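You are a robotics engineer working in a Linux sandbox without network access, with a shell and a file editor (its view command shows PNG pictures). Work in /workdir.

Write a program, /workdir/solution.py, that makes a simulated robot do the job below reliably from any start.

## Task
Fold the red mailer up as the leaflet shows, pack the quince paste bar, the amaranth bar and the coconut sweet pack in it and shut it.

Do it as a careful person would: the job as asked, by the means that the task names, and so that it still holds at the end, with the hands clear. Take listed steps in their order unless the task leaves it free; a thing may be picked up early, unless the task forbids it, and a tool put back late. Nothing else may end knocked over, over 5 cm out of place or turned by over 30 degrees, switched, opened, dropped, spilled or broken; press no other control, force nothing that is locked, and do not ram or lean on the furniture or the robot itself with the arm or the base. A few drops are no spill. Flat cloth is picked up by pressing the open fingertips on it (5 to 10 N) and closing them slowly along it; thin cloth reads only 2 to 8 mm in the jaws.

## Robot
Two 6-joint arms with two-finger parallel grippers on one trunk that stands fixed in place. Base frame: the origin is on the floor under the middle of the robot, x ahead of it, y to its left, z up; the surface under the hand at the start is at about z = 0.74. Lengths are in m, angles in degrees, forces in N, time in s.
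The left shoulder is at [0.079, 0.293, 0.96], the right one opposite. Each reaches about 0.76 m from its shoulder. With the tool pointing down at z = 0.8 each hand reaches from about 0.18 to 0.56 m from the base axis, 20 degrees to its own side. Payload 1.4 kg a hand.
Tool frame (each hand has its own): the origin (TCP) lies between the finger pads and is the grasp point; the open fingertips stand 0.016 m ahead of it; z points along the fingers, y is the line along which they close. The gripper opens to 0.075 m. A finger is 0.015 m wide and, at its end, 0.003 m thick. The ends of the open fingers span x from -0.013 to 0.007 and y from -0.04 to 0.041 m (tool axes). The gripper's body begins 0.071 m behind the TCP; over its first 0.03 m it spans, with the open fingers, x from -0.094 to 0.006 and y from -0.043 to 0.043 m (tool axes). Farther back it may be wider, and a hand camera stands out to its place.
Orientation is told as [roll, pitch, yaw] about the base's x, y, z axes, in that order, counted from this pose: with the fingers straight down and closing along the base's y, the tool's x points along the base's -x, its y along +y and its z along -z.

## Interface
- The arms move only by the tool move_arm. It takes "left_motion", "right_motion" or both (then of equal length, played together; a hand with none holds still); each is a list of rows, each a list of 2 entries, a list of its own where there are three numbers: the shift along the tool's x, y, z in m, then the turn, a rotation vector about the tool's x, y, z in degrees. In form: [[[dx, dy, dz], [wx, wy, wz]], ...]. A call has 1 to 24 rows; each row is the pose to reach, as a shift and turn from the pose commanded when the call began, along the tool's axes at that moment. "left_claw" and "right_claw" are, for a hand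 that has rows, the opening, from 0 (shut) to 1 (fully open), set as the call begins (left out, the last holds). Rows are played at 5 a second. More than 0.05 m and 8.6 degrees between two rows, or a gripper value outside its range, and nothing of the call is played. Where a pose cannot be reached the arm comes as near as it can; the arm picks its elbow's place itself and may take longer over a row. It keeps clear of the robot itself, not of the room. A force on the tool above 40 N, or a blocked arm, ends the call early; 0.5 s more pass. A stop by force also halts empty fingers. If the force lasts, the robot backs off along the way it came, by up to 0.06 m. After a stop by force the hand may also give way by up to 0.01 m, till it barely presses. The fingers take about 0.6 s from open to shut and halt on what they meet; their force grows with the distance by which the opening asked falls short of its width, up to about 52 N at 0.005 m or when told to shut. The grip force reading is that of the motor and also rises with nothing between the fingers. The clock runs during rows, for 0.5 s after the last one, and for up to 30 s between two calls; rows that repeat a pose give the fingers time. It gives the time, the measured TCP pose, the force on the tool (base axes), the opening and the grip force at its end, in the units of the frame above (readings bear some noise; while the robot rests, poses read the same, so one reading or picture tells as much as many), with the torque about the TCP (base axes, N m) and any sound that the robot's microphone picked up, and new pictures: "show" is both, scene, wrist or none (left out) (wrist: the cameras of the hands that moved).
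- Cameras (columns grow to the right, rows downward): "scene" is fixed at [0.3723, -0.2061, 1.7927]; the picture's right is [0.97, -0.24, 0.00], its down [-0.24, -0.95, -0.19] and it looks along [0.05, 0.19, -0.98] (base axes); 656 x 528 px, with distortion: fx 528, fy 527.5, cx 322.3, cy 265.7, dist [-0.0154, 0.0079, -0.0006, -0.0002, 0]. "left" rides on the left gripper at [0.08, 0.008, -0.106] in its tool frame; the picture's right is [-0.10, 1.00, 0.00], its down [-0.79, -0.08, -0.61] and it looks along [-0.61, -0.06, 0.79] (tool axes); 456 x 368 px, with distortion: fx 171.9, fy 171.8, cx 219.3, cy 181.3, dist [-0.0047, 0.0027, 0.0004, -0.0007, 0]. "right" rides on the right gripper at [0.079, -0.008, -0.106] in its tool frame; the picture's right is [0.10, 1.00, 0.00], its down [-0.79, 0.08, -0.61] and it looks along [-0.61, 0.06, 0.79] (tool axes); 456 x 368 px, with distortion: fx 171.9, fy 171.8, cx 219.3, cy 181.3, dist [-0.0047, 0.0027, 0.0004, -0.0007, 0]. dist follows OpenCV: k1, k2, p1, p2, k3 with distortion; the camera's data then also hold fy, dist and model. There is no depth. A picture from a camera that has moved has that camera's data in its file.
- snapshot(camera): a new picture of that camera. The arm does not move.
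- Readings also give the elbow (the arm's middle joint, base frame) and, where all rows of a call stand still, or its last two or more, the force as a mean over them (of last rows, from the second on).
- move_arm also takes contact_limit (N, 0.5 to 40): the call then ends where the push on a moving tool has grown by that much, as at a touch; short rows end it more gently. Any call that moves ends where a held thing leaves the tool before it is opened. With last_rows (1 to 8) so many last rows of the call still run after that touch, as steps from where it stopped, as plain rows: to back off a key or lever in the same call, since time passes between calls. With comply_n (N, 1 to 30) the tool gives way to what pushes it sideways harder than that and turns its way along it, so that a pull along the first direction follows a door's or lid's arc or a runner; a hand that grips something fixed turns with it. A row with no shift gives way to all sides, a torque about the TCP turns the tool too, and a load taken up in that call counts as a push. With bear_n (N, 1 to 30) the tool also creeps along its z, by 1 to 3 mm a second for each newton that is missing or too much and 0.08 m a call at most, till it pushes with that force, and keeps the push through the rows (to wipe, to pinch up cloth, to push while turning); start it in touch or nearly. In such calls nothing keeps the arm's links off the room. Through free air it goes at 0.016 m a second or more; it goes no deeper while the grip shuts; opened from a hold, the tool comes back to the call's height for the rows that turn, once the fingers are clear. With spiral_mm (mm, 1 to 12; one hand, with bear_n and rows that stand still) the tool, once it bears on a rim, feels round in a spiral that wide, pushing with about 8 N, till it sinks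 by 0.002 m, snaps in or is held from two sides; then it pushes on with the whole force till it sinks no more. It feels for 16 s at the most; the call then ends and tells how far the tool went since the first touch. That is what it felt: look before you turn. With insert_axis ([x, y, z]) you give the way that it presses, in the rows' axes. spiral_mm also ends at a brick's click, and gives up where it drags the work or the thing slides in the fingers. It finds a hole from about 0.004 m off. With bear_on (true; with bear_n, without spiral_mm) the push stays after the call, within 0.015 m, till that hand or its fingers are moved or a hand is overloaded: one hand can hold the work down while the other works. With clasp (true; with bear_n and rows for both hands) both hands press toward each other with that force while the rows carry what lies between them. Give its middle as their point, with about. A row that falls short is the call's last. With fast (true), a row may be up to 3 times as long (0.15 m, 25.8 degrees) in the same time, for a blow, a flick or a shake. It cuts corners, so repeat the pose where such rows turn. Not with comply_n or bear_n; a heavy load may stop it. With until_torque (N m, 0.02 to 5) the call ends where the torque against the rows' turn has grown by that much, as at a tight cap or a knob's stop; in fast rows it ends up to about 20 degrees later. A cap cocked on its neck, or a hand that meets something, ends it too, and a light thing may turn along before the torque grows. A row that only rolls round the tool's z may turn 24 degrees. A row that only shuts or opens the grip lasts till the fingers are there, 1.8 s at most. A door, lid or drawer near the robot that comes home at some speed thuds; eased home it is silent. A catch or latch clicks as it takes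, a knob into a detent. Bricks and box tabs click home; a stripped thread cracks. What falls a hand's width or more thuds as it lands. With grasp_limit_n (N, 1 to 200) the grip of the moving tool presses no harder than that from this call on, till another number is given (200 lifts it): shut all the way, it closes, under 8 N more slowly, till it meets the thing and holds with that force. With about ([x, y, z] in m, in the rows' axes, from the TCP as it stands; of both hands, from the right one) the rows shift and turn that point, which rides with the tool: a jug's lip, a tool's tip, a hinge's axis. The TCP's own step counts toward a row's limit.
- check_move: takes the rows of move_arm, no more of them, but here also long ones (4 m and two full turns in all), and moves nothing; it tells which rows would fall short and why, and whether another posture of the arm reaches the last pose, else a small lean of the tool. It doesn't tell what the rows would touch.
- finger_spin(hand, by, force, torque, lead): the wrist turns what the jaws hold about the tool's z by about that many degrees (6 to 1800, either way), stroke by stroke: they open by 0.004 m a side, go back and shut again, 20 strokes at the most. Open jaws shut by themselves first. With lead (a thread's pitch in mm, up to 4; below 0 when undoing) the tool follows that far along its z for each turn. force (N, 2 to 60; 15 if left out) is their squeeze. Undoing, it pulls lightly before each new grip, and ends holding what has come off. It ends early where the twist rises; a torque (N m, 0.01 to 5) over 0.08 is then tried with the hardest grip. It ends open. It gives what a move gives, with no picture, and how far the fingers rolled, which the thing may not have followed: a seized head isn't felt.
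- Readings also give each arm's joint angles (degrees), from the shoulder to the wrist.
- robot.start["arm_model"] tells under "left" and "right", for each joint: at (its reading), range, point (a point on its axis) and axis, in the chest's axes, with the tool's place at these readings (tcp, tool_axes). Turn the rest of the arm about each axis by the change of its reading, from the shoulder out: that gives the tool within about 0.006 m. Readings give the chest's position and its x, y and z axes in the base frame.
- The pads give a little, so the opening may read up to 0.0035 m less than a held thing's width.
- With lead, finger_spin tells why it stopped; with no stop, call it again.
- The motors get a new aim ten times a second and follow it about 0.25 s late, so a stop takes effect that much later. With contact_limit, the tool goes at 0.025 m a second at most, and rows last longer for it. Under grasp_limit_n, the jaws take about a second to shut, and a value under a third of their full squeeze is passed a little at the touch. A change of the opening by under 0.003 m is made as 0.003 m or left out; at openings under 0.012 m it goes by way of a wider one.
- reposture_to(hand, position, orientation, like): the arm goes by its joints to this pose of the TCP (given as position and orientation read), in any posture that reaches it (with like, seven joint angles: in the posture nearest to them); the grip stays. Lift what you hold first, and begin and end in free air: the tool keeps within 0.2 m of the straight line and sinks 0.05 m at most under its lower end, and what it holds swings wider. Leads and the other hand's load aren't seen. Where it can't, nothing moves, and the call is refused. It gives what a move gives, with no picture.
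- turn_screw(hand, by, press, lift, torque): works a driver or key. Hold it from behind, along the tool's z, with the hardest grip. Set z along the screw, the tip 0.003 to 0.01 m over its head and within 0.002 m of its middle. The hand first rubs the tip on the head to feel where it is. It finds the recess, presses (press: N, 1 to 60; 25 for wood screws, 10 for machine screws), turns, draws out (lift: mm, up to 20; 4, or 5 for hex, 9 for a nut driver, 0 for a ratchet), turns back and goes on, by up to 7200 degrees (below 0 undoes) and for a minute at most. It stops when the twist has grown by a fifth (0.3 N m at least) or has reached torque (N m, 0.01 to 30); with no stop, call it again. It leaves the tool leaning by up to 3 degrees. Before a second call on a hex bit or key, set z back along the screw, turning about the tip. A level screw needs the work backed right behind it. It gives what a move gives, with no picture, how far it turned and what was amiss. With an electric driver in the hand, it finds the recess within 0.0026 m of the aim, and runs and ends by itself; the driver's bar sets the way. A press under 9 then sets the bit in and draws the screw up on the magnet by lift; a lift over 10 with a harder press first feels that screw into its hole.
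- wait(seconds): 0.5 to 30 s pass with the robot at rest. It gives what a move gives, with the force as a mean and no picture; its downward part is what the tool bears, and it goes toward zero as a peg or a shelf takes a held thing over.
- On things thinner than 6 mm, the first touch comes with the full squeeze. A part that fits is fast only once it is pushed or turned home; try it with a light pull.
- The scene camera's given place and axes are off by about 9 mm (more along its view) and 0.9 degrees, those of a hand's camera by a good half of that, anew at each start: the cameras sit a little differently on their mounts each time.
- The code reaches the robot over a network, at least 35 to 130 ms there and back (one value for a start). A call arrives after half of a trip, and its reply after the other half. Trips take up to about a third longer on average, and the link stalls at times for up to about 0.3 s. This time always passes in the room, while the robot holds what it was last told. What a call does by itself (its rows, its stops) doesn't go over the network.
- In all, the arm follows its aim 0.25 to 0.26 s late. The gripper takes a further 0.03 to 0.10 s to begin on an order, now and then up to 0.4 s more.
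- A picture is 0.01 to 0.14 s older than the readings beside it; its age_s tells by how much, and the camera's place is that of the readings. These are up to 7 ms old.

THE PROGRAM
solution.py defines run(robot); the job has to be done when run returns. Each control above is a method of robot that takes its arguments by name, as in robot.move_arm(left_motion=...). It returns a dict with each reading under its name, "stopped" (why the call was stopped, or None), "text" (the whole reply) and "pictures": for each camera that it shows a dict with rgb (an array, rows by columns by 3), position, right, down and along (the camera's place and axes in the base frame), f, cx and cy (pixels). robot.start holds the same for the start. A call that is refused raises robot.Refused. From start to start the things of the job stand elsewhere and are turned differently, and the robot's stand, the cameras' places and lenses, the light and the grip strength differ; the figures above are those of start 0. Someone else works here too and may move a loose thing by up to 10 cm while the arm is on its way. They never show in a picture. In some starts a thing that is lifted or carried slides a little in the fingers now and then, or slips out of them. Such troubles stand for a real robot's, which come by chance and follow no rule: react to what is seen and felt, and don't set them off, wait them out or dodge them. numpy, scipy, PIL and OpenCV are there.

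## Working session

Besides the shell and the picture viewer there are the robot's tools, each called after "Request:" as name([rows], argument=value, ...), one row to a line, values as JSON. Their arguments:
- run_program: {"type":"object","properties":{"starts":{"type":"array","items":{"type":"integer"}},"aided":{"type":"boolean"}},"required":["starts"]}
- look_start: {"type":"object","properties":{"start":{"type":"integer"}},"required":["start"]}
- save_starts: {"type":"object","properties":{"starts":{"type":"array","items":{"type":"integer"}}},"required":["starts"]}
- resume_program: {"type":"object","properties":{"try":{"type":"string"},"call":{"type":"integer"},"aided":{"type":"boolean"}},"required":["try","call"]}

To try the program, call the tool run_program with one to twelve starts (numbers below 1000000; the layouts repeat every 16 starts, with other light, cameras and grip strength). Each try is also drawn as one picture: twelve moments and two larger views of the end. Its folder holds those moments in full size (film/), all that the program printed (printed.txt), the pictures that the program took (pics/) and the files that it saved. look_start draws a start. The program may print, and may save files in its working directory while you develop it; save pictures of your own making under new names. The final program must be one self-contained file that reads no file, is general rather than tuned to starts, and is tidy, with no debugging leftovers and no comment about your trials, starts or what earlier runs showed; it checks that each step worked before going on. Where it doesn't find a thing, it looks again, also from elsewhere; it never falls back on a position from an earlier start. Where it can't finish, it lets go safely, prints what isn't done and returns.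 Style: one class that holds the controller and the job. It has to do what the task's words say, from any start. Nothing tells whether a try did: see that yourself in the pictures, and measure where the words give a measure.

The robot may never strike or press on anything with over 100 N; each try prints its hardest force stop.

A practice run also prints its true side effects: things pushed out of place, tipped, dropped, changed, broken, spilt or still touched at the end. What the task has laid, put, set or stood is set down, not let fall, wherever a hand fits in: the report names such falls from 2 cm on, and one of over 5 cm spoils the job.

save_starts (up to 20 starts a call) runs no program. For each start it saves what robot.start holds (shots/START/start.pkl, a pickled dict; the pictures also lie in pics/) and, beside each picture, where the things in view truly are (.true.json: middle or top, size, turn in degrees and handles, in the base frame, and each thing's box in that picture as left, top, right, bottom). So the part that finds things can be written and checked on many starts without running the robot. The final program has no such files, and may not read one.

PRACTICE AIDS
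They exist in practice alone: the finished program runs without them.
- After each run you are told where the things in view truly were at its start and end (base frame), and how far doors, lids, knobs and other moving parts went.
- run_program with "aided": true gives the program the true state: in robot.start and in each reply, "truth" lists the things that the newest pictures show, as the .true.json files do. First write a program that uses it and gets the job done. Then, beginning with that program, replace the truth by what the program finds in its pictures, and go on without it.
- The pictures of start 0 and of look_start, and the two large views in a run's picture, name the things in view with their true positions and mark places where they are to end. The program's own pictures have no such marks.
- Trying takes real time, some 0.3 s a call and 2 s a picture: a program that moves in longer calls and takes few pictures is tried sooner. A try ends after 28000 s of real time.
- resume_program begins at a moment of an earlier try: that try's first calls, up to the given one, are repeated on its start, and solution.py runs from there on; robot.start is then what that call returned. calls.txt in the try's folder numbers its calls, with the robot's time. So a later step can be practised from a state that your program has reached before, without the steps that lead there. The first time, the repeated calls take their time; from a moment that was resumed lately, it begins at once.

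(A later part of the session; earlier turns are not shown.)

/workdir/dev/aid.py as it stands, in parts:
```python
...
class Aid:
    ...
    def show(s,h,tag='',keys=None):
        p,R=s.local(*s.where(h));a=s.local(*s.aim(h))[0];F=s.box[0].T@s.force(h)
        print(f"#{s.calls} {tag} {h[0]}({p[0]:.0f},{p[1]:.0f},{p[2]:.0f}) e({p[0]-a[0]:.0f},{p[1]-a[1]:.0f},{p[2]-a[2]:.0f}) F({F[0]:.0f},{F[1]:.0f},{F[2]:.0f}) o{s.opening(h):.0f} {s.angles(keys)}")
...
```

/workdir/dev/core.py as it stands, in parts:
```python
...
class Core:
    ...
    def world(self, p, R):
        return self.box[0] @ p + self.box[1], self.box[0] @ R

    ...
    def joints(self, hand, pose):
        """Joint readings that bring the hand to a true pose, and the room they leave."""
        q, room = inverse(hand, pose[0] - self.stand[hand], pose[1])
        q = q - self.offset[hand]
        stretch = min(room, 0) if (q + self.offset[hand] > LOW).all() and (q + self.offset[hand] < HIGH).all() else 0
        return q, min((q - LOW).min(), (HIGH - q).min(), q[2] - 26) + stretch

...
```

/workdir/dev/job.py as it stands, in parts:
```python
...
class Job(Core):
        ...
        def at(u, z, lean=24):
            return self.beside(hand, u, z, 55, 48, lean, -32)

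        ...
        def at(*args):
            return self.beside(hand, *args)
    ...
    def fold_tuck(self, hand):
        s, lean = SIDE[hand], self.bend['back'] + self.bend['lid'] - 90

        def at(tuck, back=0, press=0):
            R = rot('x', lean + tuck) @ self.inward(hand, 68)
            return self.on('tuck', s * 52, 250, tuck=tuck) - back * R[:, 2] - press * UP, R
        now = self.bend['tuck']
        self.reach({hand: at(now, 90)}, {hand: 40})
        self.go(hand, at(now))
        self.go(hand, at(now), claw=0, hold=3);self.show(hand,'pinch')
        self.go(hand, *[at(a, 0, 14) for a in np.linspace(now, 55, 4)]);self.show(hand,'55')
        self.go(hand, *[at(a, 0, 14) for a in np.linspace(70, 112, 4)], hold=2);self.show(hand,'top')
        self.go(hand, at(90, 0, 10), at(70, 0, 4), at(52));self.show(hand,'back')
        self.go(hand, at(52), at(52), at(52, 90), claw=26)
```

```bash
cd /workdir; python - <<'E'
s=open('dev/job.py').read()
a=s.index("        self.go(hand, *[at(a, 0, 14) for a in np.linspace(now, 55, 4)])");b=s.index("        self.go(hand, at(52), at(52)")
s=s[:a]+'''        fold = [at(a, 0, 14) for a in np.arange(now, 108, 7.5)]
        fold = [pose for pose in fold if self.joints(hand, self.world(*pose))[1] > 3]
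        self.go(hand, *fold, hold=8, turn=8);self.show(hand,'top')
        self.go(hand, at(75, 0, 8), at(52));self.show(hand,'back')
'''+s[b:]
open('dev/job.py','w').write(s)
E
```

```text
(no output)
```

Request:
resume_program(try="058_start12", call=195, aided=true)

```text
start 12: the program ran to its end; ended at 345 s after 20 calls; force stops 0; side effects: sweets box left dust is still touched; picture: runs/063_start12/film.png
truly, at the start (base frame, m): red mailer middle [0.386, 0.015, 0.741], turned -84.0 degrees; quince paste bar middle [0.333, 0.281, 0.75], turned -149.0 degrees; red mailer inside top [0.39, 0.016, 0.743], turned -84.0 degrees; amaranth bar middle [0.581, 0.278, 0.749], turned 22.0 degrees; coconut sweet pack middle [0.531, -0.208, 0.749], turned -17.0 degrees; red mailer right front ear middle [0.314, -0.115, 0.741], turned to -0.0 degrees (shut 90.0, open 0.0); red mailer right outer wall middle [0.401, -0.112, 0.741], turned to -0.0 degrees (shut 90.0, open 0.0); red mailer right wall top middle [0.404, -0.144, 0.741], turned to 0.0 degrees (shut 90.0, open 0.0); red mailer right inner wall middle [0.408, -0.175, 0.741], turned to 0.0 degrees (shut 90.0, open 0.0); red mailer front wall middle [0.299, 0.005, 0.741], turned to 0.0 degrees (shut 90.0, open 0.0); red mailer right back ear middle [0.486, -0.096, 0.741], turned to 0.0 degrees (shut 90.0, open 0.0); red mailer left front ear middle [0.287, 0.126, 0.741], turned to -0.0 degrees (shut 90.0, open 0.0); red mailer left inner wall middle [0.365, 0.206, 0.741], turned to 0.0 degrees (shut 90.0, open 0.0); red mailer left wall top middle [0.369, 0.174, 0.741], turned to 0.0 degrees (shut 90.0, open 0.0); red mailer left outer wall middle [0.372, 0.142, 0.741], turned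 to -0.0 degrees (shut 90.0, open 0.0); red mailer back wall middle [0.474, 0.025, 0.741], turned to -0.0 degrees (shut 90.0, open 0.0)
truly, at the end (base frame, m): red mailer middle [0.395, -0.147, 0.741], turned -98.0 degrees; quince paste bar middle [0.333, 0.28, 0.75], turned -149.0 degrees; red mailer inside top [0.399, -0.147, 0.743], turned -98.0 degrees; amaranth bar middle [0.581, 0.278, 0.749], turned 22.0 degrees; coconut sweet pack middle [0.558, -0.218, 0.749], turned -44.0 degrees; red mailer left wall top middle [0.407, -0.052, 0.8], turned to 81.2 degrees (shut 90.0, open 0.0); red mailer left outer wall middle [0.408, -0.049, 0.771], turned to 89.6 degrees (shut 90.0, open 0.0); red mailer left inner wall middle [0.407, -0.056, 0.772], turned to 98.0 degrees (shut 90.0, open 0.0); red mailer left lid wing middle [0.431, -0.062, 0.852], turned to 83.7 degrees (shut 90.0, open 0.0); red mailer front wall middle [0.336, -0.139, 0.77], turned to 89.4 degrees (shut 90.0, open 0.0); red mailer back wall middle [0.453, -0.155, 0.771], turned to 91.0 degrees (shut 90.0, open 0.0); red mailer lid middle [0.44, -0.153, 0.856], turned to 11.3 degrees (shut 90.0, open 0.0); red mailer tuck flap middle [0.407, -0.148, 0.925], turned to 45.0 degrees (shut 90.0, open 0.0); red mailer right inner wall middle [0.383, -0.237, 0.772], turned to 98.6 degrees (shut 90.0, open 0.0); red mailer right wall top middle [0.382, -0.241, 0.8], turned to 80.6 degrees (shut 90.0, open 0.0); red mailer right outer wall middle [0.382, -0.244, 0.771], turned to 89.6 degrees (shut 90.0, open 0.0)
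truly, parts that move: red mailer right front ear turns from 90 (shut) to 0 (open) degrees: -0 at the start, -0 to -0 on the way, -0 at the end; red mailer right outer wall turns from 90 (shut) to 0 (open) degrees: -0 at the start, -0 to 89.6 on the way, 89.6 at the end; red mailer right wall top turns from 90 (shut) to 0 (open) degrees: 0 at the start, 0 to 80.6 on the way, 80.6 at the end; red mailer right inner wall turns from 90 (shut) to 0 (open) degrees: 0 at the start, 0 to 98.6 on the way, 98.6 at the end; red mailer front wall turns from 90 (shut) to 0 (open) degrees: 0 at the start, 0 to 89.4 on the way, 89.4 at the end; red mailer right back ear turns from 90 (shut) to 0 (open) degrees: 0 at the start, 0 to 0 on the way, 0 at the end; red mailer left front ear turns from 90 (shut) to 0 (open) degrees: -0 at the start, -0 to -0 on the way, -0 at the end; red mailer left inner wall turns from 90 (shut) to 0 (open) degrees: 0 at the start, 0 to 98.3 on the way, 98 at the end
#4 pinch r(52,86,191) e(0,-2,1) F(-0,-3,-0) o2 F=89 L=-12 T=7 lw=82 rw=89 |0,-2,1 r0,-0,0
#5 top r(51,67,175) e(-1,-1,11) F(0,-0,4) o2 F=89 L=-12 T=85 lw=82 rw=89 |-3,-1,1 r-1,0,-0
#6 back r(52,71,188) e(-0,-2,3) F(-0,-1,0) o2 F=89 L=-12 T=52 lw=82 rw=89 |0,-1,2 r-0,-1,-1
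box 382,-7 yaw -91.6
8 F=89 L=-12 T=45 lw=82 rw=89 |0,0,0 r-0,0,0
#10 30 r(21,-32,162) e(-1,3,6) F(-1,2,1) o0 F=89 L=27 T=63 lw=82 rw=89 |-0,0,1 r2,-0,-0
#11 60 r(24,-75,99) e(2,-1,2) F(1,0,1) o0 F=89 L=8 T=45 lw=82 rw=89 |-0,0,0 r1,0,-0
#13 anchor l(-2,51,66) e(8,1,-2) F(-2,-1,4) o0 F=89 L=12 T=45 lw=81 rw=89 |128,13,0 r0,-0,-6
#14 95 r(24,-53,98) e(2,-3,1) F(1,-1,1) o0 F=89 L=11 T=45 lw=81 rw=89 |133,14,-0 r-0,-0,-6
#15 114 r(24,-40,96) e(2,-2,1) F(-0,-0,1) o0 F=89 L=11 T=45 lw=82 rw=89 |139,17,1 r-0,0,-6
#16 settled r(21,-48,87) e(1,-2,1) F(-0,1,1) o0 F=89 L=11 T=45 lw=83 rw=89 |139,17,0 r-0,-0,-6
[ 2.1 -1.1]
#17 in r(23,-53,57) e(1,-2,1) F(1,-0,1) o0 F=89 L=11 T=45 lw=83 rw=89 |139,17,0 r0,-0,-6
box 395,-147 yaw -97.6
18 F=89 L=11 T=45 lw=83 rw=89 |0,0,0 r0,-0,0
box 395,-147 yaw -97.6
20 F=89 L=11 T=45 lw=84 rw=89 |0,0,-0 r-0,-0,-0
```

```bash
cd /workdir; ls; wc -l dev/*.py; cat solution.py
```

```text
dev
pics
runs
shots
solution.py
start0
   87 dev/aid.py
   61 dev/bot.py
   81 dev/bot2.py
   42 dev/bot3.py
   38 dev/chk.py
  228 dev/core.py
   91 dev/geo.py
   29 dev/geo0.py
   17 dev/he.py
   30 dev/he2.py
  302 dev/job.py
   31 dev/k2.py
   35 dev/kin.py
   18 dev/rect.py
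  244 dev/sight.py
   35 dev/templ.py
   64 dev/vis.py
 1433 total
import sys,time
sys.path.insert(0,'/workdir/dev')
from aid import *
def run(robot):
    b=Dev(robot,F=10,T=9);sh=b.show
    K=['F','L','T','lw','rw'];b.show=lambda h,t='':(sh(h,t,K),b.frame(az=0,el=0,sc=1.2,c=(0,10,115),size=(330,320)))
    b.fold_tuck('right');b.locate();print(b.calls,b.angles(K))
    if b.bend['tuck']<38: return
    b.shut('right','left');b.locate();print(b.calls,b.angles(K))
    b.dwell(5);b.locate();print(b.calls,b.angles(K))
```

```bash
cd /workdir; cat dev/core.py
```

```text
import math
import numpy as np
import cv2
from scipy.spatial.transform import Rotation

HANDS = ('left', 'right')
SIDE = {'left': -1, 'right': 1}
TABLE = 740.
DOWN = np.diag([-1., 1., -1.])
MIRROR = np.diag([1., -1., 1.])
LOW = np.array([-148., -88, 2, -88, 2, -118])
HIGH = np.array([173., 118, 175, 88, 178, 118])
TIP = np.array([0, 0, 13.])
UP = np.array([0, 0, 1.])


def rot(axis, deg):
    c, s = math.cos(math.radians(deg)), math.sin(math.radians(deg))
    return np.array({'x': [[1, 0, 0], [0, c, -s], [0, s, c]], 'y': [[c, 0, s], [0, 1, 0], [-s, 0, c]],
                     'z': [[c, -s, 0], [s, c, 0], [0, 0, 1]]}[axis])


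def spin(vector):
    return cv2.Rodrigues(np.radians(np.array(vector, float)))[0]


def unspin(R):
    return np.degrees(Rotation.from_matrix(R).as_rotvec())


def wrap(deg):
    return (deg + 180) % 360 - 180


def heading(deg):
    return rot('z', deg)[:, 0]


def tool(yaw, tilt=0., toward=0.):
    """Tool axes: camera side facing `yaw`, then the fingers swung from straight down by `tilt` toward `toward`."""
    return rot('z', toward) @ rot('y', -tilt) @ rot('z', yaw + 180 - toward) @ DOWN


def forward(hand, q):
    """Place of the fingertips' middle (z from the table) and the tool's axes."""
    turn = rot('z', q[0])
    pitch = turn @ rot('y', q[1] + q[2] + q[3] - 180)
    R = pitch @ rot('x', 90 - q[4]) @ rot('z', -q[5]) @ DOWN
    p = ([60, -300, 960 - TABLE] + turn @ ([20, 0, 0] + rot('y', q[1]) @ [0, 0, 264] + rot('y', q[1] + q[2] - 90) @ [245, 0, 60])
         + pitch @ [0, 0, -74] + R @ [44, 0, 179.3])
    return (MIRROR @ p, MIRROR @ R @ MIRROR) if hand == 'left' else (p, R)


def inverse(hand, p, R):
    """Joint angles for a pose, and the room left to the nearest limit (degrees; below 0: out of reach)."""
    if hand == 'left':
        p, R = MIRROR @ p, MIRROR @ R @ MIRROR
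    w = p - R @ [44, 0, 179.3] - [60, -300, 960 - TABLE]
    q1 = math.degrees(math.atan2(w[1], w[0]))
    M = rot('z', -q1) @ R @ DOWN
    pitch = math.atan2(M[0, 2], M[2, 2])
    r, z = math.hypot(w[0], w[1]) - 20 + 74 * math.sin(pitch), w[2] + 74 * math.cos(pitch)
    upper, fore, span = 264, math.hypot(245, 60), math.hypot(r, z)
    bend = math.acos(min(1, max(-1, (span ** 2 - upper ** 2 - fore ** 2) / (2 * upper * fore))))
    q2 = math.degrees(math.atan2(r, z) - math.atan2(fore * math.sin(bend), upper + fore * math.cos(bend)))
    q3 = math.degrees(bend + math.atan2(60, 245))
    q = np.array([q1, q2, q3, math.degrees(pitch) + 180 - q2 - q3, 90 + math.degrees(math.asin(min(1, max(-1, M[1, 2])))),
                  -math.degrees(math.atan2(M[1, 0], M[1, 1]))])
    return q, min((q - LOW).min(), (HIGH - q).min(), (upper + fore - 6 - span) / 2)


def bearing(hand, p):
    """Direction and distance from the hand's shoulder to a point."""
    x, y = p[0] - 60, p[1] + 300 * SIDE[hand]
    return math.degrees(math.atan2(y, x)), math.hypot(x, y)


def finger(p, R, side, opening):
    """Pose of the hand whose finger on `side` has its tip's inner edge at p."""
    return np.array(p, float) - R[:, 1] * np.sign(R[:, 1] @ side) * opening / 2, R


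class Trouble(Exception):
    pass


class Core:
    def __init__(self, robot):
        self.robot = robot
        self.offset = {h: np.zeros(6) for h in HANDS}
        self.stand = {h: np.zeros(3) for h in HANDS}
        self.box = (np.eye(3), np.zeros(3))
        self.clicks = 0
        self.note(robot.start)
        self.sent = {h: self.reading(h) for h in HANDS}

    def note(self, reply):
        if 'left_position' in reply:
            self.state = reply
        self.clicks += sum(line.count('click') for line in reply['text'].splitlines() if line.startswith('heard'))
        return reply

    def reading(self, hand):
        R = Rotation.from_euler('xyz', self.state[hand + '_orientation'], degrees=True).as_matrix() @ DOWN
        return np.array(self.state[hand + '_position']) * 1000 - TABLE * UP + R @ TIP, R

    def opening(self, hand):
        return self.state[hand + '_opening'] * 1000

    def force(self, hand):
        return np.array(self.state.get(hand + '_mean force', self.state[hand + '_ft_force']))

    def corrected(self, hand, pose):
        p, R = forward(hand, inverse(hand, *pose)[0] + self.offset[hand])
        return p + self.stand[hand], R

    def where(self, hand):
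        return self.corrected(hand, self.reading(hand))

    def aim(self, hand):
        return self.corrected(hand, self.sent[hand])

    def world(self, p, R):
        return self.box[0] @ p + self.box[1], self.box[0] @ R

    def local(self, p, R):
        return self.box[0].T @ (p - self.box[1]), self.box[0].T @ R

    def joints(self, hand, pose):
        """Joint readings that bring the hand to a true pose, and the room they leave."""
        q, room = inverse(hand, pose[0] - self.stand[hand], pose[1])
        q = q - self.offset[hand]
        stretch = min(room, 0) if (q + self.offset[hand] > LOW).all() and (q + self.offset[hand] < HIGH).all() else 0
        return q, min((q - LOW).min(), (HIGH - q).min(), q[2] - 26) + stretch

    def solve(self, hand, pose):
        """Joint readings for a pose, with the fingers leaning away from the shoulder where the reach calls for it."""
        p, R = pose
        axis = np.cross(R[:, 2], heading(bearing(hand, p - 180 * R[:, 2])[0]))
        for lean in range(26):
            q, room = self.joints(hand, (p, spin(lean * axis) @ R))
            if room > 1.5:
                return q
        raise Trouble(f'the {hand} hand cannot reach {p.round()} {self.joints(hand, pose)[0].round()}')

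    def ease(self, rows, stride):
        """Puts in further rows wherever a hand would step farther than a row may."""
        last, eased = {h: inverse(h, *self.sent[h])[0] for h in rows}, {h: [] for h in rows}
        for row in zip(*rows.values()):
            steps = [(forward(h, last[h]), forward(h, q)) for h, q in zip(rows, row)]
            size = max(max(np.linalg.norm(a[0] - b[0]) / 47.5, np.linalg.norm(unspin(a[1].T @ b[1])) / 8.4) for a, b in steps) / stride
            parts = 1 if size <= 1 else math.ceil(size * 1.25)
            for h, q in zip(rows, row):
                eased[h] += [last[h] + (q - last[h]) * (k + 1) / parts for k in range(parts)]
                last[h] = q
        return eased

    def play(self, rows, claws=None, **options):
        """Plays rows of joint readings, a list for each moving hand. Tells whether all of them ran."""
        rows = self.ease(rows, 2.9 if options.get('fast') else 1.)
        count = max(map(len, rows.values()))
        for first in range(0, count, 24):
            args, ends = dict(options), {}
            for hand, qs in rows.items():
                p0, R0 = self.sent[hand]
                poses = [forward(hand, q) for q in qs[first:first + 24]]
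                args[hand + '_motion'] = [[(R0.T @ (p - R @ TIP - p0 + R0 @ TIP) / 1000).tolist(), unspin(R0.T @ R).tolist()]
                                          for p, R in poses]
                ends[hand] = poses[-1]
                if claws and claws.get(hand) is not None:
                    args[hand + '_claw'] = min(1., claws[hand] / 75)
            reply = self.note(self.robot.move_arm(**args))
            if reply['stopped'] or 'out of reach' in reply['text']:
                self.sent.update({hand: self.reading(hand) for hand in (HANDS if reply['stopped'] else rows)})
                return False
            self.sent.update(ends)
        return True

    def move(self, paths, step=30., turn=7.5, hold=0, claws=None, **options):
        """Takes each hand along straight lines through its poses (table frame), the hands keeping step."""
        legs = max(map(len, paths.values()))
        paths = {h: [self.aim(h)] + (list(P) + list(P[-1:]) * legs)[:legs] for h, P in paths.items()}
        rows = {h: [] for h in paths}
        for i in range(legs):
            turns = {h: unspin(P[i + 1][1] @ P[i][1].T) for h, P in paths.items()}
            n = max(1, math.ceil(max(max(np.linalg.norm(P[i + 1][0] - P[i][0]) / step, np.linalg.norm(turns[h]) / turn)
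                                     for h, P in paths.items()) - 1e-3))
            for h, P in paths.items():
                for k in np.arange(1, n + 1) / n:
                    rows[h].append(self.solve(h, (P[i][0] + k * (P[i + 1][0] - P[i][0]), spin(k * turns[h]) @ P[i][1])))
        return self.play({h: qs + qs[-1:] * hold for h, qs in rows.items()}, claws, **options)

    def go(self, hand, *poses, claw=None, **options):
        """Moves one hand through poses given in the box's frame."""
        return self.move({hand: [self.world(np.array(p, float), R) for p, R in poses]}, claws={hand: claw}, **options)

    def grip(self, hand, width, limit=200, hold=2):
        return self.move({hand: [self.aim(hand)]}, hold=hold, claws={hand: width}, grasp_limit_n=limit)

    def shift(self, hand, by, **options):
        p, R = self.aim(hand)
        return self.move({hand: [(p + by, R)]}, **options)

    def press(self, hand, newtons, depth=30):
        """Pushes on along the fingers till they bear with about this force. Tells whether they do."""
        while depth > 0:
            axis = self.aim(hand)[1][:, 2]
            missing = newtons + self.force(hand) @ axis
            if missing < 2.5:
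                return True
            step = min(6., missing / 3)
            self.shift(hand, step * axis, step=3.1)
            depth -= step
        return False

    def swing(self, goals, claws=None, hold=0):
        """Takes hands to poses (table frame) by their joints, through free air."""
        ends = {h: (inverse(h, *self.sent[h])[0], self.solve(h, pose)) for h, pose in goals.items()}
        for n in range(1, 80):
            rows = {h: [a + (b - a) * k / n for k in range(n + 1)] for h, (a, b) in ends.items()}
            poses = [[forward(h, q) for q in qs] for h, qs in rows.items()]
            if all(np.linalg.norm(a[0] - b[0]) < 70 and np.linalg.norm(unspin(a[1].T @ b[1])) < 15
                   for P in poses for a, b in zip(P, P[1:])):
                break
        return self.play({h: qs[1:] + qs[-1:] * hold for h, qs in rows.items()}, claws, fast=True, grasp_limit_n=200)

    def park(self, *hands):
        return self.swing({h: (np.array([250., -SIDE[h] * 430, 170]), tool(180)) for h in hands})
```

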